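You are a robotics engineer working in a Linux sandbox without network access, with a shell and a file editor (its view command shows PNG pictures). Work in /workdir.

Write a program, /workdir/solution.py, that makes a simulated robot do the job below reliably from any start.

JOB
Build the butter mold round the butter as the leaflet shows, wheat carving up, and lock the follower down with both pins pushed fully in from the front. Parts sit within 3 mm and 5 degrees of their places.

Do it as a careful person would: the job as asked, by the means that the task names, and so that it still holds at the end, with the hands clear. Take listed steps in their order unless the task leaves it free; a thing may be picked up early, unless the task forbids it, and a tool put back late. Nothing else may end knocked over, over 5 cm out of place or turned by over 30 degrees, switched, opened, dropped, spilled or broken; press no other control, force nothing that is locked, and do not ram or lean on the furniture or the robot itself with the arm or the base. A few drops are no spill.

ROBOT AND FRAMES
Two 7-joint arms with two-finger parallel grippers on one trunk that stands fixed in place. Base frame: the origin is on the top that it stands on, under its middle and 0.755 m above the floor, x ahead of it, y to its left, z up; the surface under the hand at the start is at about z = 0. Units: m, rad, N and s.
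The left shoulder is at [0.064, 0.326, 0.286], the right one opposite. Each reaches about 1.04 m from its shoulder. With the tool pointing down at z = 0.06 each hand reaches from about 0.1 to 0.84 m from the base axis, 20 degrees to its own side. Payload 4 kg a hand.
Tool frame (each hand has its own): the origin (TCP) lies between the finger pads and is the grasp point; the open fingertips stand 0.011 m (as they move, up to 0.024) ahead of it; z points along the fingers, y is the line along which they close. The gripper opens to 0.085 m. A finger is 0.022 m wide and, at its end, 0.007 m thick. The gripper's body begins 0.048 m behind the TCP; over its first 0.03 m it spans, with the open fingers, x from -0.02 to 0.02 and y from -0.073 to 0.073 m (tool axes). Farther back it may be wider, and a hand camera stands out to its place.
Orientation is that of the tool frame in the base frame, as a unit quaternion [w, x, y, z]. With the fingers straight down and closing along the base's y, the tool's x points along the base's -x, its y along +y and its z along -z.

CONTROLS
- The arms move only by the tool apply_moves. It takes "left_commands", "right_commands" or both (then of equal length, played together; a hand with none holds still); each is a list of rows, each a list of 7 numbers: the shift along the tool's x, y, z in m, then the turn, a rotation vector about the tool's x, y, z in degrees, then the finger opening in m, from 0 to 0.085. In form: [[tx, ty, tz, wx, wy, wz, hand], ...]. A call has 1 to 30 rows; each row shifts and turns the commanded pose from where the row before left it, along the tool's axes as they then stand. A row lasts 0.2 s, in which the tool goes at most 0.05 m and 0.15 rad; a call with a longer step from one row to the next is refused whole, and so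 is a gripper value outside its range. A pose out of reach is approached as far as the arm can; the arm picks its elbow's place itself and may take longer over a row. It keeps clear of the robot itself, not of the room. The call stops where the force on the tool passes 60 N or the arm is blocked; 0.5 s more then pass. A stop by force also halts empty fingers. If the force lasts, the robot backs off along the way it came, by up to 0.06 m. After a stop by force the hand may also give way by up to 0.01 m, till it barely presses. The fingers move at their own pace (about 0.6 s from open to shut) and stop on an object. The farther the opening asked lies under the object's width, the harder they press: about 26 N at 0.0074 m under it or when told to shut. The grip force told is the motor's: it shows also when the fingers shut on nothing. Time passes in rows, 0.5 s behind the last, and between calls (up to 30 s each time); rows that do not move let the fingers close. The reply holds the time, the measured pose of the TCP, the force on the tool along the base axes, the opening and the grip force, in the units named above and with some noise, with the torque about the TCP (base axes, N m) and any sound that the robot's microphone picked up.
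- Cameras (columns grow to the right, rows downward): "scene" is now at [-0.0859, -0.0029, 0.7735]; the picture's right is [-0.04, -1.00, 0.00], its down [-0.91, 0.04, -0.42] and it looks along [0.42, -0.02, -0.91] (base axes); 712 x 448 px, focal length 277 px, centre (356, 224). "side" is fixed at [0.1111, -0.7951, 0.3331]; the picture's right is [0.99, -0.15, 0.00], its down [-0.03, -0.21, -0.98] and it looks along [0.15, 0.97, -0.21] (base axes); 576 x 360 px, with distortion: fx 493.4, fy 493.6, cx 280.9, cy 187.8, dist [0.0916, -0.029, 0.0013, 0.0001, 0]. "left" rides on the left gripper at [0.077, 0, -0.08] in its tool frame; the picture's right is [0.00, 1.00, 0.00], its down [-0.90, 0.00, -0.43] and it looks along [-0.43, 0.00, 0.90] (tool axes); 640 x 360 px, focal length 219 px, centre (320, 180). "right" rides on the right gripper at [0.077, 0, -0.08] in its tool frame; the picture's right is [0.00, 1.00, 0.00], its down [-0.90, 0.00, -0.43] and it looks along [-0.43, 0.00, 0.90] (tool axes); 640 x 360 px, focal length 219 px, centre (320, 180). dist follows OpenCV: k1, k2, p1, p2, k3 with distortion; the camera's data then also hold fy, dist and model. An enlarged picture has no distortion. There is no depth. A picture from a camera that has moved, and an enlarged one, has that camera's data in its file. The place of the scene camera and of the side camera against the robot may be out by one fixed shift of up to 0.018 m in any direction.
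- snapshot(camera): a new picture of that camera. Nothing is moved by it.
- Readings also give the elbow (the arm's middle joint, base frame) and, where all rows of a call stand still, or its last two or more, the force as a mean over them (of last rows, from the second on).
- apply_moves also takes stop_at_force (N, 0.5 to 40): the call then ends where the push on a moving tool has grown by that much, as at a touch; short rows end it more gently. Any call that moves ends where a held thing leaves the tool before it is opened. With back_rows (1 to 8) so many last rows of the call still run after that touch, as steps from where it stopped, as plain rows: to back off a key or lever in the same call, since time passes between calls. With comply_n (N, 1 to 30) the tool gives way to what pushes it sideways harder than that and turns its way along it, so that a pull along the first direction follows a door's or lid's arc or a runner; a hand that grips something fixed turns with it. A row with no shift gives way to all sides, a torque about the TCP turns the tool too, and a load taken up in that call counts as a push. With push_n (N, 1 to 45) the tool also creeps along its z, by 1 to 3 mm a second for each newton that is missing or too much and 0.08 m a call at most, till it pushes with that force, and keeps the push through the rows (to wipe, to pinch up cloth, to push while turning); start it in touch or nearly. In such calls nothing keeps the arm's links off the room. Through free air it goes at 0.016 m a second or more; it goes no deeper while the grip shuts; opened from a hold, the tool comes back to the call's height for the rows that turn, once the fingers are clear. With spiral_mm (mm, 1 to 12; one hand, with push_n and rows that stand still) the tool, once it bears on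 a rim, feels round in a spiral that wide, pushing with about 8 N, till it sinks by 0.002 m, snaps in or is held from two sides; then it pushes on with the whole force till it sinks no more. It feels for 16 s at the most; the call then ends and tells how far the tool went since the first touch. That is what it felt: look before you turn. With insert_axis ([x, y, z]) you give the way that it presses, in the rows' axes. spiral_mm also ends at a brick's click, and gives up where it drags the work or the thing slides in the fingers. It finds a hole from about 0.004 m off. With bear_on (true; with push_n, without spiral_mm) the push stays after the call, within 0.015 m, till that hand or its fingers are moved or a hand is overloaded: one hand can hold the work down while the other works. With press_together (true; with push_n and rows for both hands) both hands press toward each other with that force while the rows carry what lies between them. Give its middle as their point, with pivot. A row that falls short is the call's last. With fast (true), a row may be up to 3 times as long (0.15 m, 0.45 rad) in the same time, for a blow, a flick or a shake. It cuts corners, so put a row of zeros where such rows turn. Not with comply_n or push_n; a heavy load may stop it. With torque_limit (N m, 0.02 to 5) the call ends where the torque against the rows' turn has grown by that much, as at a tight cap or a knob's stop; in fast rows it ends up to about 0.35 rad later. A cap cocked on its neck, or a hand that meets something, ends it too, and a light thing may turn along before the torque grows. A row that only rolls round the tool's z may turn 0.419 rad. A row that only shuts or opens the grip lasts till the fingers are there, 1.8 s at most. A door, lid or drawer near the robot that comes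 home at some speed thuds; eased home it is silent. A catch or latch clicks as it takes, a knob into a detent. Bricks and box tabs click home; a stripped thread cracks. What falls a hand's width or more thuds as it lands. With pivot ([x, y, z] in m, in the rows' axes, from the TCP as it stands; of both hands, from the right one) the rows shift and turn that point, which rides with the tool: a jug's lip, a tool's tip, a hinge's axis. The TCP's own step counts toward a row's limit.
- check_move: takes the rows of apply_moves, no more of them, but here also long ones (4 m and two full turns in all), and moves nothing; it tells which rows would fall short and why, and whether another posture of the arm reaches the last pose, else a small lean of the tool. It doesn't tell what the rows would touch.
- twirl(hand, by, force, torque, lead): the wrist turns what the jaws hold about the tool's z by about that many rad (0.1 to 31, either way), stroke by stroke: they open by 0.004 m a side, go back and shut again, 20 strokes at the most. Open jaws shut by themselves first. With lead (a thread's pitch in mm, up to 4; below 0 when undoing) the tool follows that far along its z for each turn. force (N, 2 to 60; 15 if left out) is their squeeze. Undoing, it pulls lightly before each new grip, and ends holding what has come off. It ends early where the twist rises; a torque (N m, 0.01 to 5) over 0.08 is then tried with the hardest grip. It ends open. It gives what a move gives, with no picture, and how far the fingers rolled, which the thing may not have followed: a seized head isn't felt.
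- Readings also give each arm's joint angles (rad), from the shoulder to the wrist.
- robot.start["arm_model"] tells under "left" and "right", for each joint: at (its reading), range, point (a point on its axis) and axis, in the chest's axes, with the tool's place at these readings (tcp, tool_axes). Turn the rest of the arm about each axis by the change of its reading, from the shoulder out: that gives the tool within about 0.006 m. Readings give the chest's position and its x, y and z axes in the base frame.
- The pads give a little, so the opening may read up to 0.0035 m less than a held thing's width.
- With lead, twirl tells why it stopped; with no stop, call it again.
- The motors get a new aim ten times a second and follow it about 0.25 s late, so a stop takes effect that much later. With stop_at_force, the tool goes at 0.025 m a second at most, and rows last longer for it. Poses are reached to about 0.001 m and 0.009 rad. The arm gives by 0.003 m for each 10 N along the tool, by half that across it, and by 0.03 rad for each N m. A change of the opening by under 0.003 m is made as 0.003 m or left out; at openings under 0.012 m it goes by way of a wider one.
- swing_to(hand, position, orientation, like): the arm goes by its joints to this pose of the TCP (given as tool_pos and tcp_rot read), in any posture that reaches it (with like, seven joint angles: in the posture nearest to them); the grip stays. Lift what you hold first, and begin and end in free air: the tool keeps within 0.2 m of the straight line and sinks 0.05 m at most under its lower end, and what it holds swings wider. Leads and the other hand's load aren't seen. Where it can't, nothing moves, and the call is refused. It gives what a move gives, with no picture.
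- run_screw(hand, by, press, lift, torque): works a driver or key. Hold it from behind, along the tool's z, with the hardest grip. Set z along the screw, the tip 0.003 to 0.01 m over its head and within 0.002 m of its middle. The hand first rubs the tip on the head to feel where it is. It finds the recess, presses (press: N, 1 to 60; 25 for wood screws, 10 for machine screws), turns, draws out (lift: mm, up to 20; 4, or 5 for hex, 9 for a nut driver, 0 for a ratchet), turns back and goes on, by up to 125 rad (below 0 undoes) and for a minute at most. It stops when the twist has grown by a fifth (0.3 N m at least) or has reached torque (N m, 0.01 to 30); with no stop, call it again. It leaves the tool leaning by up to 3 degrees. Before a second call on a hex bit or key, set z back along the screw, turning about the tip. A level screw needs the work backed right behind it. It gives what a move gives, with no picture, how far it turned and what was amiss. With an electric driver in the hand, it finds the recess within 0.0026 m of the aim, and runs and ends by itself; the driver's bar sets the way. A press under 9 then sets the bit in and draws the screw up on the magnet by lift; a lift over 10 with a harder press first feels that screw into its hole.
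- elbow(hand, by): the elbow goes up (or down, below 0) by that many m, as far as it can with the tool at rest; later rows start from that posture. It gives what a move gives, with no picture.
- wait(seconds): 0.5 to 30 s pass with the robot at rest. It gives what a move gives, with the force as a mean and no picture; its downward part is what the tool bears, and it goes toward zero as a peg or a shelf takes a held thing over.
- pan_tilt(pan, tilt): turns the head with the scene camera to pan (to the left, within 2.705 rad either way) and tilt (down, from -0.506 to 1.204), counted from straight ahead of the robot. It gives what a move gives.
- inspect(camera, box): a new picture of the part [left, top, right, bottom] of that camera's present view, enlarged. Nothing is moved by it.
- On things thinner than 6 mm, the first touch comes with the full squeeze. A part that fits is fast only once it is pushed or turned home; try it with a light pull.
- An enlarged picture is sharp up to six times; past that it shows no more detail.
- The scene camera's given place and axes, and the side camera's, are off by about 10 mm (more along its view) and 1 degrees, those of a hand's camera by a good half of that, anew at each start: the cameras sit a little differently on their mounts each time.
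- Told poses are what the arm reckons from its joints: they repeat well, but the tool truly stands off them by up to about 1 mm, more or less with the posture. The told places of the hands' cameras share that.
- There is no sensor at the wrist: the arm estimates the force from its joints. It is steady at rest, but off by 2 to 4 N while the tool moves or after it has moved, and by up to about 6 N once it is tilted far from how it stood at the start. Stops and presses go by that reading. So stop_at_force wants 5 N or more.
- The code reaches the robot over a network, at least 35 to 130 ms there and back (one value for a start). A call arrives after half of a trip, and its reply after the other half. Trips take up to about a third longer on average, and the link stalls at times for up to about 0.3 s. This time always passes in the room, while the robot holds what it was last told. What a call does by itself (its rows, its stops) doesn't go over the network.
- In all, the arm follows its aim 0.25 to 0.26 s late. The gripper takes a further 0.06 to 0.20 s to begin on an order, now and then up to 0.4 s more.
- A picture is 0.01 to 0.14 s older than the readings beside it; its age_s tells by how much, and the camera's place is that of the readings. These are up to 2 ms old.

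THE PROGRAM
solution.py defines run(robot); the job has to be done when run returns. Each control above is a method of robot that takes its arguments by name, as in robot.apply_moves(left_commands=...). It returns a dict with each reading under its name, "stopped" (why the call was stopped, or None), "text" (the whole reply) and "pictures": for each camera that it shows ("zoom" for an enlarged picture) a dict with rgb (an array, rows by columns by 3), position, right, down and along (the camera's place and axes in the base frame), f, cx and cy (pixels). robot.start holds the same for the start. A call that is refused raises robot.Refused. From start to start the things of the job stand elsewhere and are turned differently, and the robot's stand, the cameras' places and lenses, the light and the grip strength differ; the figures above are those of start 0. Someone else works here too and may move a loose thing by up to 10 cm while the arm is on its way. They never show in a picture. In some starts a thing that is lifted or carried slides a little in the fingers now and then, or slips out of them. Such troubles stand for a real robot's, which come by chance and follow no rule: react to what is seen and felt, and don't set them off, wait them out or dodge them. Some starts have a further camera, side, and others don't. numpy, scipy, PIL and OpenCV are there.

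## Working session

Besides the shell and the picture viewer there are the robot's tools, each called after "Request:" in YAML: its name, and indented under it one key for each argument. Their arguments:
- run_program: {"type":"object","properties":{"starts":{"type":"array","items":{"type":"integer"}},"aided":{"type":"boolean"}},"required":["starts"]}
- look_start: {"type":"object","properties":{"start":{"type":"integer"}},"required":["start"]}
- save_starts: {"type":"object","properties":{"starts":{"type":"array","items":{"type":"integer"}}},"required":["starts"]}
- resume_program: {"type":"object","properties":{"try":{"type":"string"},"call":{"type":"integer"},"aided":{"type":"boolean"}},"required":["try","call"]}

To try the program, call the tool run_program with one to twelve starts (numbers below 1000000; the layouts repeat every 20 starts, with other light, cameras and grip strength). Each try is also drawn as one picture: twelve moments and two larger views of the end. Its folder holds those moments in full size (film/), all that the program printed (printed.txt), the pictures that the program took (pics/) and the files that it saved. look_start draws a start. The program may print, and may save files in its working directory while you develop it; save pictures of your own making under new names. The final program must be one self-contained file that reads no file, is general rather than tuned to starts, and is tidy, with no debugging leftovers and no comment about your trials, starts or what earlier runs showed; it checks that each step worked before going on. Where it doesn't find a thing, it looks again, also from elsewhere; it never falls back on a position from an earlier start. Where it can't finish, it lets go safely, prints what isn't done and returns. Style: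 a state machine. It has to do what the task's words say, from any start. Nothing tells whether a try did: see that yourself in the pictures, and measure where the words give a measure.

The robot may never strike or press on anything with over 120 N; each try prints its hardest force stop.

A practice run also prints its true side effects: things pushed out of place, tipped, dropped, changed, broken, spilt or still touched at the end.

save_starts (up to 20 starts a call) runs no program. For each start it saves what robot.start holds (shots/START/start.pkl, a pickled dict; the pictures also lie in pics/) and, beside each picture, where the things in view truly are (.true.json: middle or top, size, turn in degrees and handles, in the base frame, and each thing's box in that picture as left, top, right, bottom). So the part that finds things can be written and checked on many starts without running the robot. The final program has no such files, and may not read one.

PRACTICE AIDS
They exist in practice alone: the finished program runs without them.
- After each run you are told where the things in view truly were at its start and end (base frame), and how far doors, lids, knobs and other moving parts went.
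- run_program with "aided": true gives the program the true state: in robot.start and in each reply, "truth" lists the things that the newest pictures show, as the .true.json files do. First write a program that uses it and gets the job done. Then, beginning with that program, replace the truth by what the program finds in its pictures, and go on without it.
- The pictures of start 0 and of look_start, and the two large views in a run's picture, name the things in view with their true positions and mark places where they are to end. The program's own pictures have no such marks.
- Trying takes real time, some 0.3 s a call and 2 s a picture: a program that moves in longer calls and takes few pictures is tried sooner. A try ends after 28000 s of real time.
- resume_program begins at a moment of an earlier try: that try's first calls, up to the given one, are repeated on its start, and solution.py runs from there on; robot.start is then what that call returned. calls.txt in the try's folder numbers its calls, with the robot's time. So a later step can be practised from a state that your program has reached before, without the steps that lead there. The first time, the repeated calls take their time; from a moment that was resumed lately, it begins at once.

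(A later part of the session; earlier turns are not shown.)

```bash
cd /workdir && ls && wc -l src/*.py && cat build.sh && cat src/a_geom.py src/c_kit.py
```

```text
__pycache__
base2.py
build.sh
ed.py
fin.py
h1.py
h2.py
h3.py
h4.py
h5.py
lg.sh
lg2.sh
lib0.py
m1.py
m2.py
m3.py
m4.py
meas.py
mont.py
pics
proto.py
proto2.py
pv.py
runs
shots
sol_dev.py
solution.py
src
src_v1
src_v2
src_v3
start0
summ.py
t0.py
t1.py
t10.py
t11.py
t12.py
t13.py
t14.py
t15.py
t16.py
t17.py
t18.py
t19.py
t2.py
t20.py
t21.py
t22.py
t23.py
t24.py
t25.py
t26.py
t27.py
t28.py
t29.py
t3.py
t4.py
t5.py
t6.py
t7.py
t8.py
t9.py
v
vis0.py
  238 src/a_geom.py
  255 src/b_vision.py
  126 src/c_kit.py
  240 src/d_robot.py
  812 src/e_job.py
  127 src/z_dev.py
 1798 total
#!/bin/bash
cd /workdir; cat src/a_geom.py src/b_vision.py src/c_kit.py src/d_robot.py src/e_job.py > solution.py
[ "$1" = dev ] && cat src/z_dev.py >> solution.py
[ -n "$2" ] && echo "RESUME = '$(ls /workdir/runs/$2*/state$3.pkl)'" >> solution.py
[ -n "$4" ] && echo "$4" >> solution.py
python3 -m py_compile solution.py && wc -l solution.py
import itertools
from dataclasses import dataclass, field, replace

import cv2
import numpy as np
from scipy import ndimage
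from scipy.optimize import least_squares
from scipy.spatial.distance import cdist
from scipy.spatial.transform import Rotation

MM = 0.001


# ---------------------------------------------------------------- poses (4 x 4 matrices)

def unit(v):
    v = np.asarray(v, float)
    return v / np.maximum(np.linalg.norm(v, axis=-1, keepdims=True), 1e-12)


def frame(position=(0, 0, 0), rotation=np.eye(3)):
    pose = np.eye(4)
    pose[:3, :3], pose[:3, 3] = rotation, position
    return pose


def shift(x=0.0, y=0.0, z=0.0):
    return frame((x, y, z))


def turn(axis, degrees):
    return frame(rotation=Rotation.from_euler(axis, degrees, degrees=True).as_matrix())


def twist(v):
    """The pose for a shift v[:3] and a rotation vector v[3:]."""
    return frame(v[:3], Rotation.from_rotvec(v[3:]).as_matrix())


def untwist(pose):
    return np.r_[pose[:3, 3], Rotation.from_matrix(pose[:3, :3]).as_rotvec()]


def inv(pose):
    return frame(-pose[:3, :3].T @ pose[:3, 3], pose[:3, :3].T)


def apply(pose, points):
    return np.asarray(points) @ pose[:3, :3].T + pose[:3, 3]


def at_height(pose, z):
    return shift(z=z - pose[2, 3]) @ pose


def apart(a, b):
    """Distance (m) and angle (degrees) between two poses."""
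    step = untwist(inv(a) @ b)
    return np.linalg.norm(step[:3]), np.degrees(np.linalg.norm(step[3:]))


def spread(x, y, z, about_x, about_y, about_z):
    """An uncertainty of a pose, given in mm and degrees."""
    return np.r_[np.array([x, y, z]) * MM, np.radians([about_x, about_y, about_z])]


DOWN = turn('y', 180)
HALF_TURN = turn('z', 180)


# ---------------------------------------------------------------- shapes (given in mm)

def box_grid(boxes):
    """Boxes (x0, x1, y0, y1, z0, z1) in mm as an array of ranges in m."""
    return np.sort(np.array(boxes, float).reshape(-1, 3, 2), axis=-1) * MM


def mirrored(box, axis):
    other = list(box)
    other[2 * axis:2 * axis + 2] = -box[2 * axis + 1], -box[2 * axis]
    return [box, tuple(other)]


def carve(solid, cuts=()):
    """Cut boxes out of a box. Gives what is left as boxes, and its outer edges."""
    boxes = box_grid([solid, *cuts])
    grid = [np.unique(boxes[:, axis]) for axis in range(3)]
    middles = np.stack(np.meshgrid(*[(g[1:] + g[:-1]) / 2 for g in grid], indexing='ij'), -1)
    within = [((middles > box[:, 0]) & (middles < box[:, 1])).all(-1) for box in boxes]
    full = within[0] & (np.sum(within, axis=0) == 1)
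    cells = [[grid[axis][i:i + 2] for axis, i in enumerate(cell)] for cell in np.argwhere(full)]
    edges = []
    for a in range(3):
        b, c = (a + 1) % 3, (a + 2) % 3
        filled = np.pad(full, 1).transpose(a, b, c)[1:-1].astype(int)
        around = filled[:, 1:, 1:] + filled[:, :-1, 1:] + filled[:, 1:, :-1] + filled[:, :-1, :-1]
        for j, k in itertools.product(range(len(grid[b])), range(len(grid[c]))):
            for ends in np.flatnonzero(np.diff(np.r_[0, around[:, j, k] == 1, 0])).reshape(-1, 2):
                edge = np.zeros((2, 3))
                edge[:, a], edge[:, b], edge[:, c] = grid[a][ends], grid[b][j], grid[c][k]
                edges.append(edge)
    return np.array(cells), np.array(edges)


def circle(middle, axis, radius, sides=24):
    """The corners of a circle, the first one twice."""
    u = unit(np.cross(axis, [0.3, 0.5, 0.8]))
    angles = np.linspace(0, 2 * np.pi, sides + 1)[:, None]
    return middle + radius * (np.cos(angles) * u + np.sin(angles) * np.cross(unit(axis), u))


def chain(corners):
    """The edges from each corner to the next."""
    return list(zip(corners[:-1], corners[1:]))


def cloud(boxes, step=0.006, edges_only=False):
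    """Points on the faces of boxes, or on their edges only."""
    points = []
    for box in boxes:
        lines = [np.linspace(low, high, 2 + int((high - low) / step)) for low, high in box]
        grid = np.stack(np.meshgrid(*lines, indexing='ij'), -1).reshape(-1, 3)
        points.append(grid[(np.isclose(grid, box[:, 0]) | np.isclose(grid, box[:, 1])).sum(1) > edges_only])
    return np.vstack(points)


def hidden(points, eye, boxes):
    """Which points have one of the boxes between them and the eye."""
    rays = (eye - points).T
    length = np.linalg.norm(rays, axis=0)
    rays = np.where(np.abs(rays) < 1e-9, 1e-9, rays) / length
    behind = np.ones(len(points), bool)
    for some in (np.stack([boxes[..., 0].min(0), boxes[..., 1].max(0)], -1)[None], boxes):      # their hull first
        low, high = (some.T[..., None] - points.T[:, None, behind]) / rays[:, None, behind]
        enters, leaves = np.minimum(low, high).max(0), np.maximum(low, high).min(0)
        behind[behind] = ((leaves > np.maximum(enters, 0.6 * MM) + 1e-5) & (enters < length[behind])).any(0)
    return behind


def clearance(points, solids):
    """The least distance from points to solids, each a pose and boxes; below 0 if inside."""
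    least = np.inf
    for pose, boxes in solids:
        local = apply(inv(pose), points)
        near = ((local > boxes[..., 0].min(0) - 0.02) & (local < boxes[..., 1].max(0) + 0.02)).all(1)
        out = np.abs(local[near, None] - boxes.mean(-1)) - np.diff(boxes)[..., 0] / 2
        distance = np.linalg.norm(np.maximum(out, 0), axis=-1) + np.minimum(out.max(-1), 0)
        least = min(least, distance.min(initial=0.02))
    return least


class Shape:
    """A thing as boxes within it, boxes around it (its bulk), and its straight and curved edges."""

    def __init__(self, boxes, edges=(), curved=lambda eye: [], bulk=None):
        self.boxes, self.edges, self.curved = boxes, np.reshape(edges, (-1, 2, 3)), curved
        self.bulk = boxes if bulk is None else box_grid(bulk)
        self.corners = cloud(self.bulk, 1.0)
        inner = boxes.mean(-1, keepdims=True) + 0.7 * (boxes - boxes.mean(-1, keepdims=True))
        self.core = cloud(inner, 0.008)
        halo = cloud(self.bulk + [-4 * MM, 4 * MM], 0.008, edges_only=True)
        self.halo = halo[[clearance(point[None], [(np.eye(4), self.bulk)]) > 5 * MM for point in halo]]

    def outline(self, eye, step=2.5 * MM):
        """Points on the edges in sight from the eye, and the edges' directions there."""
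        edges = np.vstack([self.edges, np.reshape(self.curved(eye), (-1, 2, 3))])
        runs = edges[:, 1] - edges[:, 0]
        counts = np.maximum(1, (np.linalg.norm(runs, axis=1) / step).astype(int))
        which = np.repeat(np.arange(len(edges)), counts)
        shares = np.concatenate([np.arange(1, n + 1) / (n + 1) for n in counts])
        points = edges[which, 0] + shares[:, None] * runs[which]
        seen = ~hidden(points, eye, self.boxes)
        return points[seen], unit(runs[which])[seen]


def flanks(eye, a, b, radius_a, radius_b):
    """The two lines that bound a cylinder or cone from a to b, seen from the eye."""
    side = unit(np.cross(b - a, a - eye))
    return [(a + s * radius_a * side, b + s * radius_b * side) for s in (1, -1)]


def slab_shape():
    grooves = mirrored((27.4, 40.8, -90.9, 90.9, -8, 0), 0) + mirrored((-54.9, 54.9, 50.5, 63.8, -8, 0), 1)
    boxes, edges = carve((-66, 66, -105, 105, -26, 0), grooves)
    return Shape(boxes, edges[(edges[..., 2] == 0).all(1)])


def butter_shape(width=50.0):
    radius, half = 4 * MM, width / 2
    (core,), edges = carve((-43.5, 43.5, 4 - half, half - 4, 4, 18))

    def curved(eye):
        lines = [(a, line) for a, b in edges for line in flanks(eye, a, b, radius, radius)]
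        return [line for a, line in lines if ((line[0] - a) * (a - core.mean(-1)) > -1e-12).all()]

    within = box_grid([(-46, 46, 1.5 - half, half - 1.5, 1.5, 20.5)])
    return Shape(within, curved=curved, bulk=[(-47.5, 47.5, -25, 25, 0, 22)])


def follower_shape():
    plate, edges = carve((-50.5, 50.5, -27.5, 27.5, 0, 10))
    foot, stem_low, stem_high, knob_low, knob_high = np.outer([10, 16, 30, 37, 48], [0, 0, MM])
    knob = np.vstack([circle(middle, foot, 7 * MM, 36) for middle in (knob_low, knob_high)])

    def curved(eye):
        outward = circle(0, knob.mean(0) - eye, 5 * MM, 36)
        return (chain(knob[(outward @ knob.T).argmax(1)] + outward)
                + flanks(eye, stem_low, stem_high, 7.5 * MM, 7.5 * MM))

    within = box_grid([(-5, 5, -5, 5, 10, 36), (-10.5, 10.5, -5, 5, 36, 49), (-5, 5, -10.5, 10.5, 36, 49)])
    return Shape(np.vstack([plate, within]), [*edges, *chain(circle(foot, foot, 10.3 * MM))], curved,
                 bulk=[(-50.5, 50.5, -27.5, 27.5, 0, 10), (-12, 12, -12, 12, 10, 54)])


def pin_shape():
    end, neck, taper, tip = np.outer([-54, -34, 48, 54], [MM, 0, 0])
    head, shaft, point = 7.7 * MM, 2.8 * MM, 1.3 * MM

    def curved(eye):
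        return (flanks(eye, end, neck, head, head) + flanks(eye, neck, taper, shaft, shaft)
                + flanks(eye, taper, tip, shaft, point))

    within = box_grid([(-54, -34, -5.4, 5.4, -5.4, 5.4), (-34, 49, -1.9, 1.9, -1.9, 1.9), (49, 54, -0.9, 0.9, -0.9, 0.9)])
    rims = chain(circle(end, tip, head)) + chain(circle(neck, tip, head)) + chain(circle(tip, tip, point, 12))
    return Shape(within, rims, curved, bulk=[(-54, -34, -8, 8, -8, 8), (-34, 54, -3, 3, -3, 3)])


def joined(outlined, others):
    """One shape from (pose, shape) pairs that stand square to each other; the others only hide edges."""
    boxes = [np.sort(apply(pose, shape.boxes.swapaxes(1, 2)).swapaxes(1, 2)) for pose, shape in outlined + others]
    return Shape(np.vstack(boxes), np.vstack([apply(pose, shape.edges) for pose, shape in outlined]))


SLAB_SHAPE = slab_shape()
BLOCK_SHAPE = Shape(*carve((-50, 50, -27, 27, 0, 12)))
SHORT_SHAPE = Shape(*carve((-54, 54, -6, 6, 0, 68), mirrored((27.4, 40.6, -6, 6, 34, 68), 0)))
LONG_SHAPE = Shape(*carve((-90, 90, -6, 6, 0, 68), mirrored((50.5, 63.9, -6, 6, 0, 34.5), 0)))
BUTTER_SHAPE, FOLLOWER_SHAPE, PIN_SHAPE = butter_shape(), follower_shape(), pin_shape()


# ---------------------------------------------------------------- the kit and the leaflet's steps

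BOARD_TOP, SLAB_TOP = 12 * MM, 38 * MM
BOARD_CORNERS = np.array([(-90, -320, -26), (160, -320, -26), (160, 320, -26), (-90, 320, -26)]) * MM     # from the slab's top


@dataclass(eq=False)
class Rest:
    """A way to lie on level ground: the poses over the ground, and the outline at its height."""
    poses: list
    plan: list
    top: float


@dataclass(eq=False)
class Grip:
    """A way to hold a part. In its axes the fingers close along y and the hand comes down z."""
    width: float
    tips: tuple                 # the heights of the fingertips, the best first, mm
    offsets: tuple = (0,)       # where along x it may be taken, mm
    axes: np.ndarray = field(default_factory=shift)
    slack: float = 0.010        # how much wider the fingers come down

    @property
    def opening(self):
        return self.width + self.slack

    def hold(self, offset, tips, lean=0, yaw=0):
        """The tool's pose in the part's axes."""
        lowest = tips * MM + 0.011 * abs(np.sin(np.radians(lean)))
        return (self.axes @ shift(offset * MM, 0, lowest) @ turn('y', lean) @ turn('z', yaw)
                @ shift(z=fingertip(self.width)) @ DOWN)


@dataclass(eq=False)
class Kind:
    """A kind of part. Its origin is the middle of its underside (of a pin: of its axis), x along its length."""
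    name: str
    shape: Shape
    tint: tuple
    rests: list                 # how it lies on level ground
    grip: Grip = None           # how it is held to be put in
    hover: float = 0.0          # how far over its place it is lined up
    press: float = 0.0          # how far past its place it is lowered, to feel the seat
    rescues: tuple = ()         # how else it may be picked up, to be handed to the other hand
    stand: np.ndarray = None    # the boxes of the rack or cradle that it comes in
    twins: tuple = (np.eye(4), HALF_TURN)       # turns that leave its look unchanged


def upright(length, width, top):
    return Rest([np.eye(4)], [(0, length, width)], top * MM)


ACROSS, ON_FACE, ON_END, OVER = turn('z', 90), turn('x', -90), turn('y', 90), turn('x', 180)


def wall_rests(length):
    """Upright, or fallen on a face."""
    flat = [turn('z', yaw) @ shift(0, 0.034, 0.006) @ turn('x', 90) for yaw in (0, 180)]
    return [upright(length, 12, 68), Rest(flat, [(0, length, 68)], 12 * MM)]


def wall_rescues(length, offsets, ear_z, ear_width):
    """From a face, across the wall's height or by an ear beyond a slot; by its faces, from an end or from below."""
    half, ear_x = length / 2, (length - ear_width) / 2
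    ears = [Grip(ear_width * MM, (-4, 0), (0, 5, -5), shift(x * MM, 0, ear_z * MM) @ ON_FACE @ ACROSS, 0.005)
            for x in (ear_x, -ear_x)]
    return (Grip(0.068, (-4, 0), offsets, shift(z=0.034) @ ON_FACE, 0.014), *ears,
            Grip(0.012, (half - 25, half - 12), (-18, 0, 18), shift(z=0.034) @ ON_END), Grip(0.012, (-20, -12), (0, 18, -18), OVER))


def rack(length):
    return box_grid(mirrored((-length / 2, length / 2, 7, 15, 0, 13), 1))


SLAB = Kind('slab', SLAB_SHAPE, None, [Rest([shift(z=26 * MM)], [(0, 132, 210), (0, 55, 101)], 26 * MM)])
BLOCK = Kind('wheat block', BLOCK_SHAPE, (0.32, 0.38), [upright(100, 54, 12)],
             Grip(0.054, (2, 6), (0, 12, -12, 24, -24, 33, -33)), hover=0.016, press=0.003,
             rescues=(Grip(0.054, (-10, -6), (30, -30, 39, -39), OVER), Grip(0.012, (10, 17), (38, -38), shift(z=0.006) @ ON_FACE),
                      Grip(0.012, (32, 40), (0, 20, -20), shift(z=0.006) @ ON_END @ ACROSS)))
SHORT = Kind('end wall', SHORT_SHAPE, (0.50, 0.28), wall_rests(108), Grip(0.012, (36, 56), (0, 16, -16)),
             hover=0.018, press=0.003, rescues=wall_rescues(108, (45, -45), 53, 13.4), stand=rack(44))
LONG = Kind('side wall', LONG_SHAPE, (0.20, 0.25), wall_rests(180), Grip(0.012, (46, 57), (0, 20, -20)),
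            hover=0.076, press=0.003, rescues=wall_rescues(180, (38, -38, 77, -77), 16, 26.1), stand=rack(72))
BUTTER = Kind('butter', BUTTER_SHAPE, (0.13, 0.46), [upright(93, 48, 20)],
              Grip(0.050, (3, 8), (0, 10, -10, 20, -20)), hover=0.056, press=-0.001)
FOLLOWER = Kind('follower', FOLLOWER_SHAPE, (0.50, 0.28), [upright(101, 55, 10)], Grip(0.024, (24,)), hover=0.034, press=-0.001,
                rescues=(Grip(0.055, (-8,), (0, 30, -30), OVER), Grip(0.010, (10, 17), (38, -38), shift(z=0.005) @ ON_FACE),
                         Grip(0.010, (32, 40), (0, 20, -20), shift(z=0.005) @ ON_END @ ACROSS)))
PIN_CRADLED, PIN_LYING = shift(z=0.018), shift(z=0.006) @ turn('y', 3.5)
PIN = Kind('pin', PIN_SHAPE, (0.20, 0.50), [Rest([PIN_CRADLED, PIN_LYING], [(-44, 20, 16), (10, 88, 6)], 0.014)],
           Grip(0.016, (-9, -5), (-50,)), hover=0.045, rescues=(Grip(0.0056, (-3.5, -2), (10, 22, 36), ON_FACE),),
           stand=box_grid([(-52, -42, -4, 4, -18, -8), (-21, -15, -8, 8, -18, 3), (26, 32, -8, 8, -18, 3)]),
           twins=tuple(turn('x', roll) for roll in range(0, 360, 30)))


@dataclass(eq=False)
class Step:
    """A part and its place, in the axes of the slab's top (x away from the robot)."""
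    name: str
    kind: Kind
    place: np.ndarray


STEPS = [
    Step('the wheat block', BLOCK, ACROSS),
    Step('the right end wall', SHORT, shift(0, -0.057, -0.008)),
    Step('the left end wall', SHORT, shift(0, 0.057, -0.008)),
    Step('the butter', BUTTER, shift(z=0.012) @ ACROSS),
    Step('the back wall', LONG, shift(0.034, 0, -0.008) @ ACROSS),
    Step('the front wall', LONG, shift(-0.034, 0, -0.008) @ ACROSS),
    Step('the follower', FOLLOWER, shift(z=0.034) @ ACROSS),
    Step('the left pin', PIN, shift(-0.006, 0.031, 0.049)),
    Step('the right pin', PIN, shift(-0.006, -0.031, 0.049)),
]
SPARE_PLACE = shift(0.2, 0, -SLAB_TOP) @ ACROSS     # on the table behind the board
PIN_TRAVEL = 0.094      # from the tip just before the front wall to the head against it


def mold_of(steps):
    """The slab with the parts of these steps in their places."""
    walls = [(step.place, step.kind.shape) for step in steps if step.kind in (SHORT, LONG)]
    others = [(step.place, step.kind.shape) for step in steps if step.kind not in (SHORT, LONG)]
    return Kind('mold', joined([(np.eye(4), SLAB_SHAPE), *walls], others), None, SLAB.rests)
```

```bash
cd /workdir && cat src/b_vision.py src/d_robot.py
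```

```text
# ---------------------------------------------------------------- pictures

# Brightness and two colour differences; the latter weigh more, as shadows and gloss barely change them.
OPPONENT = np.array([[0.4, 0.4, 0.4], [2, -2, 0], [0, 2, -2]], np.float32).T


def tint_of(colours):
    """A colour without its brightness: log of red over green, and of green over blue."""
    return -np.diff(np.log(colours + 0.02), axis=-1)


class View:
    """A picture with its camera's pose; `mount` corrects the told pose, in the camera's axes."""

    def __init__(self, picture, mount=np.eye(4), covers=(), grey=(0.0, 0.0)):
        axes = np.stack([picture['right'], picture['down'], picture['along']], 1)
        self.pose = frame(picture['position'], Rotation.from_matrix(axes).as_matrix()) @ mount
        self.f, self.centre = picture['f'], np.array([picture['cx'], picture['cy']]) - 0.5
        self.image = cv2.GaussianBlur(picture['rgb'].astype(np.float32) / 255, (0, 0), 0.7)
        self.covers, self.grey = list(covers), grey

    @property
    def eye(self):
        return self.pose[:3, 3]

    def pixels(self, local):
        return self.centre + self.f * local[..., :2] / np.maximum(local[..., 2:], 1e-4)

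    def project(self, points):
        return self.pixels((points - self.eye) @ self.pose[:3, :3])

    def sample(self, pixels, image=None):
        flat = np.clip(pixels, -9999, 9999).astype(np.float32).reshape(len(pixels), -1, 2)
        values = cv2.remap(self.image if image is None else image, flat[..., 0], flat[..., 1],
                           cv2.INTER_LINEAR, borderMode=cv2.BORDER_REPLICATE)
        return values.reshape(*pixels.shape[:-1], -1)

    def in_frame(self, pixels):
        return ((pixels > 3) & (pixels < np.array(self.image.shape[1::-1]) - 4)).all(-1)

    def shows(self, points, solids=()):
        """Which points lie in the picture with nothing known in front of them."""
        shown = self.in_frame(self.project(points))
        for pose, boxes in [*self.covers, *solids]:
            if shown.any():
                shown[shown] = ~hidden(apply(inv(pose), points[shown]), apply(inv(pose), self.eye), boxes)
        return shown

    def outline(self, shape, pose, solids=()):
        """The shape's edge points that should show: their places, directions and normals in the picture."""
        points, ways = shape.outline(apply(inv(pose), self.eye))
        shown = self.shows(apply(pose, points), solids)
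        points, ways = points[shown], ways[shown]
        along = unit(self.project(apply(pose, points + 1e-4 * ways)) - self.project(apply(pose, points)))
        return points, ways, along[:, ::-1] * [1, -1]

    def pixels_per_m(self, pose):
        return self.f / np.linalg.norm(pose[:3, 3] - self.eye)

    def likeness(self, colours, tint):
        """How well colours match a tint (0 to 1), allowing for the camera's cast and for paler or deeper shades."""
        if tint is None:
            return np.ones(colours.shape[:-1])
        seen = tint_of(colours) - self.grey
        depth = np.clip(seen @ tint / np.dot(tint, tint), 0.6, 1.5)
        return np.exp(-0.5 * (((seen - depth[..., None] * tint) / 0.08) ** 2).sum(-1))

    def nearest_edges(self, pixels, normals, reach):
        """Look for an edge along each normal: how far off it lies, and how clear it is (0 to 1)."""
        offsets = np.arange(-np.ceil(reach) - 2, np.ceil(reach) + 3)
        across = offsets[:, None, None] * normals[:, None, None]
        along = np.arange(-2, 3)[:, None] * (normals[:, ::-1] * [1, -1])[:, None, None]
        profile = self.sample(pixels[:, None, None] + across + along).mean(2)
        slope = np.linalg.norm((profile[:, 2:] - profile[:, :-2]) @ OPPONENT, axis=-1) / 2
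        contrast = (slope / (0.1 + profile[:, 1:-1].mean(-1)))[:, 1:-1]
        before, peak, after = slope[:, :-2], slope[:, 1:-1], slope[:, 2:]
        places = offsets[2:-2] + 0.5 * (before - after) / np.minimum(before - 2 * peak + after, -1e-9)
        merit = ((peak > before) & (peak >= after) & (contrast > 0.012)) * np.sqrt(contrast)
        merit *= np.exp(-0.5 * np.minimum((places / (0.6 * reach)) ** 2, 50))
        best = np.arange(len(pixels)), merit.argmax(1)
        return np.clip(places[best], -reach - 1, reach + 1), (merit[best] > 0) * np.minimum(contrast[best] / 0.05, 1)


def fit(shape, pose, views, doubt, reach, solids=(), mount_doubt=np.zeros(6)):
    """Move a shape onto the edges in the pictures, from up to `reach` (m) away.

    `doubt` and `mount_doubt` say how far the shape, and the views' common camera on its mount,
    may be off. Gives the shape's pose and corrects the views.
    """
    scale = np.r_[doubt, mount_doubt]
    free = np.flatnonzero(scale)
    cameras, state = [view.pose for view in views], np.zeros(12)

    def placed(values):
        return pose @ twist(values[:6] * scale[:6]), twist(values[6:] * scale[6:])

    for width in np.geomspace(reach, 0.8 * MM, 6):
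        current, matches = placed(state)[0], []
        for view, camera in zip(views, cameras):
            points, _, normals = view.outline(shape, current, solids)
            if len(points) > 4:
                span = np.clip(width * view.pixels_per_m(current), 2.5, 40)
                pixels = view.project(apply(current, points))
                offsets, clear = view.nearest_edges(pixels, normals, span)
                matches.append((view, inv(camera), points, normals, pixels + offsets[:, None] * normals, clear, span))
        if not matches:
            break
        clear = np.concatenate([match[5] for match in matches])
        spans = np.concatenate([np.full(len(match[2]), match[6]) for match in matches])

        def misses(values):
            thing, mount = placed(values)
            return np.concatenate([
                ((found - view.pixels(apply(inv(mount) @ camera @ thing, points))) * normals).sum(1)
                for view, camera, points, normals, found, _, _ in matches])

        miss = misses(state)
        slopes = np.stack([(miss - misses(state + 1e-3 * np.eye(12)[k])) / 1e-3 for k in free], 1)
        for softness in (0.6, 0.4, 0.25, 0.2, 0.2):
            weights = clear / (1 + (miss / (softness * spans)) ** 2) ** 2 / (0.5 * spans) ** 2
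            step = np.linalg.solve(slopes.T @ (slopes * weights[:, None]) + np.eye(len(free)),
                                   slopes.T @ (weights * miss) - state[free])
            state[free] += step
            miss = miss - slopes @ step
        for view, camera in zip(views, cameras):
            view.pose = camera @ placed(state)[1]
    return placed(state)[0]


def support(shape, pose, views, solids=()):
    """How well the pictures bear out the shape's edges (0 to 1), in each of its three directions."""
    totals, counts = np.zeros(3), np.zeros(3)
    for view in views:
        points, ways, normals = view.outline(shape, pose, solids)
        if len(points):
            span = max(1.2, 0.8 * MM * view.pixels_per_m(pose))
            offsets, clear = view.nearest_edges(view.project(apply(pose, points)), normals, span)
            totals += np.bincount(np.abs(ways).argmax(1), clear * np.exp(-0.5 * (offsets / span) ** 2), 3)
            counts += np.bincount(np.abs(ways).argmax(1), minlength=3)
    if counts.sum() < 20:
        return 0.0
    return np.exp(np.average(np.log((totals + 0.5) / (counts + 0.5)), weights=np.sqrt(counts)))


def spot(view, plan, height, tint, middle, extent, count):
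    """The likeliest places, around a middle, of a level outline of that height and tint.

    The outline is a row of rectangles (x of the middle, length, width), in mm.
    """
    cell, plan = 1.5 * MM, np.array(plan) * MM
    radius = np.hypot(np.abs(plan[:, 0]) + plan[:, 1] / 2, plan[:, 2] / 2).max()
    xs, ys = (np.arange(-half - radius, half + radius, cell) for half in extent)
    grid = np.stack(np.meshgrid(middle[0] + xs, middle[1] + ys, [height], indexing='ij'), -1)[:, :, 0]
    pixels = view.project(grid)
    blur = max(0.3, 0.4 * cell * view.pixels_per_m(shift(*middle[:2], height)))
    level = view.sample(pixels, cv2.GaussianBlur(view.image, (0, 0), blur))
    shown = view.in_frame(pixels).astype(np.float32)
    tinted = (view.likeness(level, tint) * shown).astype(np.float32)
    slopes = np.stack(np.gradient(level @ OPPONENT, axis=(0, 1))) * (shown / (0.1 + level.mean(-1)))[..., None]
    tensor = np.einsum('ixyc,jxyc->ijxy', slopes, slopes)
    reach = int(radius / cell) + 2
    cells = np.stack(np.mgrid[-reach:reach + 1, -reach:reach + 1], -1)[:, :, None] * cell

    def mean_over(image, masks):
        means = [cv2.filter2D(image, -1, (mask / mask.sum()).astype(np.float32), borderType=cv2.BORDER_CONSTANT)
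                 for mask in np.moveaxis(masks, -1, 0)]
        return np.mean(means, axis=0)

    yaws, scores = np.arange(0, 360 if plan[:, 0].any() else 180, 3), []
    for yaw in yaws:
        axes = turn('z', yaw)[:2, :2].astype(np.float32)
        beyond = np.abs(cells @ axes - plan[:, :2] * [1, 0]) - plan[:, 1:] / 2
        steep = np.sqrt(np.abs(np.einsum('ia,ja,ijxy->axy', axes, axes, tensor)))
        score = mean_over(tinted, (beyond < 0).all(-1))
        for a in (0, 1):
            lines = cv2.dilate(np.clip((steep[a] - steep[1 - a]) / 0.08, 0, 1), np.ones((3, 3)))
            score *= 0.15 + mean_over(lines, (np.abs(beyond[..., a]) < 0.75 * cell) & (beyond[..., 1 - a] < 0))
        scores.append(score)
    best, turns, places = np.max(scores, 0), yaws[np.argmax(scores, 0)], []
    least = 0.3 * best.max()
    while len(places) < count and best.max() > least:
        i, j = np.unravel_index(best.argmax(), best.shape)
        places.append(shift(*grid[i, j, :2]) @ turn('z', turns[i, j]))
        best[max(0, i - 6):i + 7, max(0, j - 6):j + 7] = 0
    return places


def tinted_space(views, tint, grid, board, solids):
    """How far (0 to 1) each point of a grid has the tint in all the views that show it, two at least.

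    Beyond the board's corners a tint counts for less, where the table has it too.
    """
    values = []
    for view in views:
        tinted = view.likeness(view.image, tint).astype(np.float32)
        table = cv2.fillConvexPoly(np.ones_like(tinted), view.project(board).astype(np.int32), 0) > 0
        tinted[table] = np.minimum(tinted[table], max(0.4, 1 - 2 * np.median(np.r_[0, tinted[table]])))
        values.append(view.sample(view.project(grid), cv2.GaussianBlur(tinted, (0, 0), 0.8))[..., 0])
    values, space = np.array(values), np.zeros(grid.shape[:-1])
    likely = (values > 0.25).sum(0) >= 2
    shown = np.array([view.shows(grid[likely], solids) for view in views])
    space[likely] = (shown.sum(0) >= 2) * np.prod((values[:, likely] + 0.02) ** shown, 0) ** (1 / shown.sum(0).clip(1))
    return space


HALO = 0.6


def hunt(shape, tint, views, middle, board, solids, count=40):
    """Poses around a middle, turned any way, in which a shape just fills the space of its tint; the best first."""
    cell, corner, random = 3 * MM, np.array([middle[0] - 0.19, middle[1] - 0.19, 0]), np.random.default_rng(0)
    grid = corner + cell * np.moveaxis(np.indices((128, 128, 52)), 0, -1)
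    space = tinted_space(views, tint, grid, board, solids)
    weights = ndimage.gaussian_filter(np.maximum(space - 0.45, 0), 2).ravel() ** 2 + 1e-12
    inside, outside = random.choice(cloud(shape.boxes), 100), random.choice(shape.halo, 80)
    points, signs = np.vstack([inside, outside]), np.r_[np.full(100, 1 / 100), np.full(80, -HALO / 80)]
    centre = inside.mean(0)

    def scores(places, turns):
        spots = places[:, None] + (points - centre) @ turns.as_matrix().swapaxes(1, 2)
        return ndimage.map_coordinates(space, np.moveaxis(spots - corner, -1, 0) / cell, order=1) @ signs

    places = random.choice(grid.reshape(-1, 3), 12 * count, p=weights / weights.sum())
    turns = Rotation.from_quat(random.normal(size=(len(places), 4)))
    for number, stride in zip(np.geomspace(len(places), count, 40).astype(int), np.geomspace(1, 0.05, 40)):
        strides = stride * np.linspace(0, 1, 30).repeat(len(places))[:, None]
        tried = np.tile(np.arange(len(places)), 30)
        places = places[tried] + 0.02 * strides * random.normal(size=(len(tried), 3))
        turns = turns[tried] * Rotation.from_rotvec(0.6 * strides * random.normal(size=(len(tried), 3)))
        score = scores(places, turns).reshape(30, -1)
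        best = (score.argmax(0) * score.shape[1] + np.arange(score.shape[1]))[np.argsort(-score.max(0))[:number]]
        places, turns = places[best], turns[best]
    return [frame(place, turned) @ shift(*-centre) for place, turned in zip(places, turns.as_matrix())]


def belief(shape, tint, pose, views, solids=()):
    """How sure it is (0 to 1) that a thing of that shape and tint is at that pose."""
    points, likeness = apply(pose, shape.core), []
    for view in views:
        shown = view.shows(points, solids)
        if shown.any():
            likeness += list(view.likeness(view.sample(view.project(points[shown])), tint))
    return support(shape, pose, views, solids) * min(1.0, np.sum(likeness) / max(len(likeness), 10) / 0.7)


def lone_belief(shape, tint, pose, views, solids=()):
    """The belief in a thing that lies by itself: less, as far as its tint goes on past its outline."""
    rim, spill = apply(pose, cloud(shape.bulk + [-3 * MM, 3 * MM], 0.008)), []
    for view in views if tint else ():
        beside = view.shows(rim + 0.15 * unit(rim - view.eye), [*solids, (pose, shape.bulk + [-1.5 * MM, 1.5 * MM])])
        if beside.any():
            spill += list(view.likeness(view.sample(view.project(rim[beside])), tint))
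    return belief(shape, tint, pose, views, solids) * (1 - 0.3 * np.sum(spill) / max(len(spill), 10))


# ---------------------------------------------------------------- the robot

OPEN = 0.085
WRIST = 0.31            # from the TCP back to the wrist
FRONT_LANE = 0.20       # sideways travel keeps this far ahead of the trunk


def fingertip(opening):
    """How far the fingertips stand ahead of the TCP."""
    return np.sqrt(0.0575 ** 2 - (opening / 2 - 0.0057) ** 2) - 0.0335


def finger_boxes(opening):
    tip, pad = fingertip(opening) / MM, opening / 2 / MM
    half = [(-11, 11, pad, pad + 8, tip - 12, tip), (-11, 11, pad, pad + 13, tip - 40, tip - 8),
            (-14, 14, pad, pad + 22, tip - 58, tip - 36), (-8, 8, pad, pad + 33, tip - 62, tip - 42),
            (-8, 8, pad, pad / 2 + 53, tip - 80, tip - 58), (-8, 8, 10, 69, -95, tip - 75),
            (-20, 20, 0, pad + 14, -85, -48), (-20, 20, 0.65 * pad + 3, pad + 14, -48, tip - 45)]
    return box_grid([box for side in half for box in mirrored(side, 1)])


def hand_boxes(opening):
    body_and_camera = box_grid([(-40, 40, -43, 43, -310, -85), (40, 100, -46, 46, -115, -78)])
    return np.vstack([finger_boxes(opening), body_and_camera])


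def heading(tool):
    """The tool's turn about the vertical, in degrees."""
    r = tool[:3, :3] @ DOWN[:3, :3].T
    return np.degrees(np.arctan2(r[1, 0] - r[0, 1], r[0, 0] + r[1, 1]))


def route(start, end, height):
    """Waypoints from one pose to another: up to a height, across in front of the trunk, and down."""
    high = [at_height(pose, max(height, pose[2, 3])) for pose in (start, end)]
    ahead = [shift(x=max(0.0, FRONT_LANE - pose[0, 3])) @ pose for pose in high]
    return [high[0], *ahead, high[1], end]


class Camera:
    """A camera, with what has been learnt of its mount and its colour cast."""

    def __init__(self, rig, name):
        self.rig, self.name, self.mount, self.grey = rig, name, np.eye(4), (0.0, 0.1)
        self.whole = View(rig.robot.start['pictures'][name])

    def pose(self):
        return self.whole.pose

    def covers(self):
        return [(arm.pose, (finger_boxes if arm.name == self.name else hand_boxes)(arm.width)) for arm in self.rig.arms]

    def look(self, points=None):
        """A new picture; enlarged, where points are given, so that it just holds them."""
        size = np.array(self.whole.image.shape[1::-1])
        share = 1.0
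        if points is not None:
            pixels = np.clip(self.whole.pixels(apply(inv(self.pose() @ self.mount), points)), 0, size)
            share = max(0.2, ((np.ptp(pixels, axis=0) + 12) / size).max())
        if share > 0.8:
            picture = self.rig.robot.snapshot(camera=self.name)['pictures'][self.name]
        else:
            corner = np.clip((pixels.min(0) + pixels.max(0) - share * size) / 2, 0, (1 - share) * size)
            box = [int(round(v)) for v in (*corner, *(corner + share * size))]
            picture = self.rig.robot.inspect(camera=self.name, box=box)['pictures']['zoom']
        return View(picture, self.mount, self.covers(), self.grey)

    def learn_grey(self, slab, views):
        """Take the colour cast from the grey slab."""
        points = apply(slab, SLAB_SHAPE.core)
        colours = np.vstack([view.sample(view.project(points))[view.shows(points)] for view in views])
        self.grey = np.median(tint_of(colours), axis=0)
        for view in views:
            view.grey = self.grey


class HandCamera(Camera):
    def __init__(self, arm):
        super().__init__(arm.rig, arm.name)
        self.arm, self.on_tool = arm, inv(arm.pose) @ self.whole.pose

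    def pose(self):
        return self.arm.pose @ self.on_tool

    def facing(self, eye, target):
        """The tool's pose that has this camera at the eye, under the hand, looking at the target."""
        along = unit(np.subtract(target, eye))
        right = unit(np.cross([0, 0, 1], along))
        return frame(eye, np.stack([right, np.cross(along, right), along], 1)) @ inv(self.on_tool)


class Arm:
    """Moves one arm through poses in the base frame. `aim` follows the robot's commanded pose."""

    def __init__(self, rig, name):
        self.rig, self.name, self.side = rig, name, 1 if name == 'left' else -1
        self.shoulder = np.array([0.06, 0.33 * self.side, 0.286])
        self.aim, self.opening, self.emptied = self.pose, OPEN, False
        self.camera = HandCamera(self)
        self.parking = self.camera.facing((0.31, 0.57 * self.side, 0.36), (0.27, 0, 0))

    @property
    def solid(self):
        return self.pose, hand_boxes(self.width)

    def read(self, key):
        return self.rig.readings[f'{self.name}_{key}']

    @property
    def pose(self):
        return frame(self.read('tool_pos'), Rotation.from_quat(np.roll(self.read('tcp_rot'), -1)).as_matrix())

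    @property
    def width(self):
        return self.read('width')

    def azimuth(self, tool):
        x, y, _ = apply(tool, [0, 0, -WRIST]) - self.shoulder
        return np.degrees(np.arctan2(y, x))

    def winding(self, tool, near=165):
        """The tool's heading, counted so that the last joint can follow it."""
        middle = self.azimuth(tool) + self.side * near
        return middle + (heading(tool) - middle + 180) % 360 - 180

    def ease(self, tool):
        """1 for a pose well within reach, 0 for one at its edge."""
        stretch = np.linalg.norm(apply(tool, [0, 0, -WRIST]) - self.shoulder)
        wound = self.side * (self.winding(tool) - self.azimuth(tool))
        return min((stretch - 0.245) / 0.05, (0.73 - stretch) / 0.1, (wound - 10) / 40, (345 - wound) / 40, 1)

    def path(self, targets, step, twist_step):
        poses = [self.aim]
        start = self.winding(self.aim, 180 - np.degrees(self.read('joint angles')[6]))
        for target in targets:
            origin, end = poses[-1], self.winding(target)
            upright_a, upright_b = (turn('z', -yaw) @ frame(rotation=pose[:3, :3])
                                    for yaw, pose in ((start, origin), (end, target)))
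            lean, run = untwist(inv(upright_a) @ upright_b), target[:3, 3] - origin[:3, 3]
            angle = np.radians(abs(end - start)) + np.linalg.norm(lean)
            count = int(np.ceil(max(np.linalg.norm(run) / step, angle / twist_step) - 1e-6))
            poses += [shift(*origin[:3, 3] + t * run) @ turn('z', start + t * (end - start)) @ upright_a @ twist(t * lean)
                      for t in np.linspace(0, 1, count + 1)[1:]]
            start = end
        return poses

    def rows(self, poses):
        steps = [untwist(inv(a) @ b) for a, b in zip(poses, poses[1:])]
        return [[*map(float, step[:3]), *map(float, np.degrees(step[3:])), self.opening] for step in steps]

    def reaches(self, *targets):
        poses = self.path(targets, 0.4, 0.8)
        try:
            reply = self.rig.robot.check_move(**{f'{self.name}_commands': self.rows([*poses, poses[-1]])})
        except self.rig.robot.Refused:
            return False
        return 'fall short' not in reply['text']

    def command(self, rows, **options):
        self.rig.readings = self.rig.robot.apply_moves(**{f'{self.name}_commands': rows}, **options)
        self.emptied |= 'left the tool' in (self.rig.readings['stopped'] or '')
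        return self.rig.readings['stopped']

    def move(self, *targets, opening=None, step=0.035, guard=None):
        """Go through the targets; with a guard (N), only up to a touch. Tells whether it got there."""
        if opening is not None:
            self.opening = float(opening)
        poses = self.path(targets, step, 0.14)
        rows = self.rows([*poses, poses[-1]])
        for first in range(0, len(rows), 30):
            if self.command(rows[first:first + 30], **({'stop_at_force': guard} if guard else {})):
                self.aim = self.pose
                return False
        distance, angle = apart(poses[-1], self.pose)
        arrived = distance < 2 * MM and angle < 1.2
        if guard:
            self.aim = poses[-1]
        else:
            self.aim = poses[-1] @ twist(0.4 * untwist(inv(poses[-1]) @ self.pose)) if arrived else self.pose
        return arrived

    def travel(self, *targets, **options):
        """Move through free air, and once more to the last target if the arm ends beside it."""
        return self.move(*targets, **options) or (
            not self.rig.readings['stopped'] and apart(self.aim, targets[-1])[0] < 0.02 and self.move(targets[-1]))

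    def grip(self, opening):
        self.opening = float(opening)
        self.command(self.rows([self.aim, self.aim]))
        self.emptied = self.read('gripper_force') < 0.8

    def pinch(self, width):
        """Close on a soft thing by short strokes, until one of them ends with just enough force to carry it.

        The jaws squeeze hard once they are asked for much over a millimetre less than the width, so most
        strokes stay short of that.
        """
        for depth in (-0.7, 0.1, 0.6, *np.linspace(0.95, 1.25, 18), 1.4, 1.6, 2.0, 2.8, 3.7, 4.5, 5.3):
            opening, forces = width - depth * MM, []
            self.grip(opening + 3.4 * MM)
            while len(forces) < 3 and min(forces, default=1.0) >= 1.0:
                self.grip(opening)
                forces.append(self.read('gripper_force'))
            if len(forces) == 3 and np.mean(forces) >= 1.45:
                return

    def holds(self, width):
        """Whether a thing of that width is in the fingers; a soft one may press back very little."""
        return abs(self.width - width) < min(6 * MM, 0.6 * width) and (self.read('gripper_force') > 0.8 or not self.emptied)

    def park(self, height):
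        """Stand aside with the open hand, in the posture from which the whole board is in reach."""
        if apart(self.pose, self.parking)[0] > 5 * MM:
            self.move(*route(self.aim, self.parking, height))
        joints = self.read('joint angles')
        if joints[1] < 0 or joints[5] < 0 or apart(self.pose, self.parking)[0] > 5 * MM:
            if self.pose[2, 3] < 0.24:
                self.move(at_height(self.aim, 0.26))
            self.rig.readings = self.rig.robot.swing_to(
                hand=self.name, position=self.parking[:3, 3].tolist(), like=[-1.0, 0.5, 0.0, 1.3, 0.0, 1.5, 0.0],
                orientation=np.roll(Rotation.from_matrix(self.parking[:3, :3]).as_quat(), 1).tolist())
            self.aim = self.pose
        if self.opening != OPEN:
            self.grip(OPEN)


class Rig:
    def __init__(self, robot):
        self.robot, self.readings = robot, robot.start
        self.arms = [Arm(self, 'left'), Arm(self, 'right')]
        self.scene = Camera(self, 'scene')

    def other(self, arm):
        return self.arms[arm is self.arms[0]]

    def turn_head(self, pan, tilt):
        self.readings = self.robot.pan_tilt(pan=pan, tilt=tilt)
        self.scene.whole = View(self.robot.snapshot(camera='scene')['pictures']['scene'])
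```

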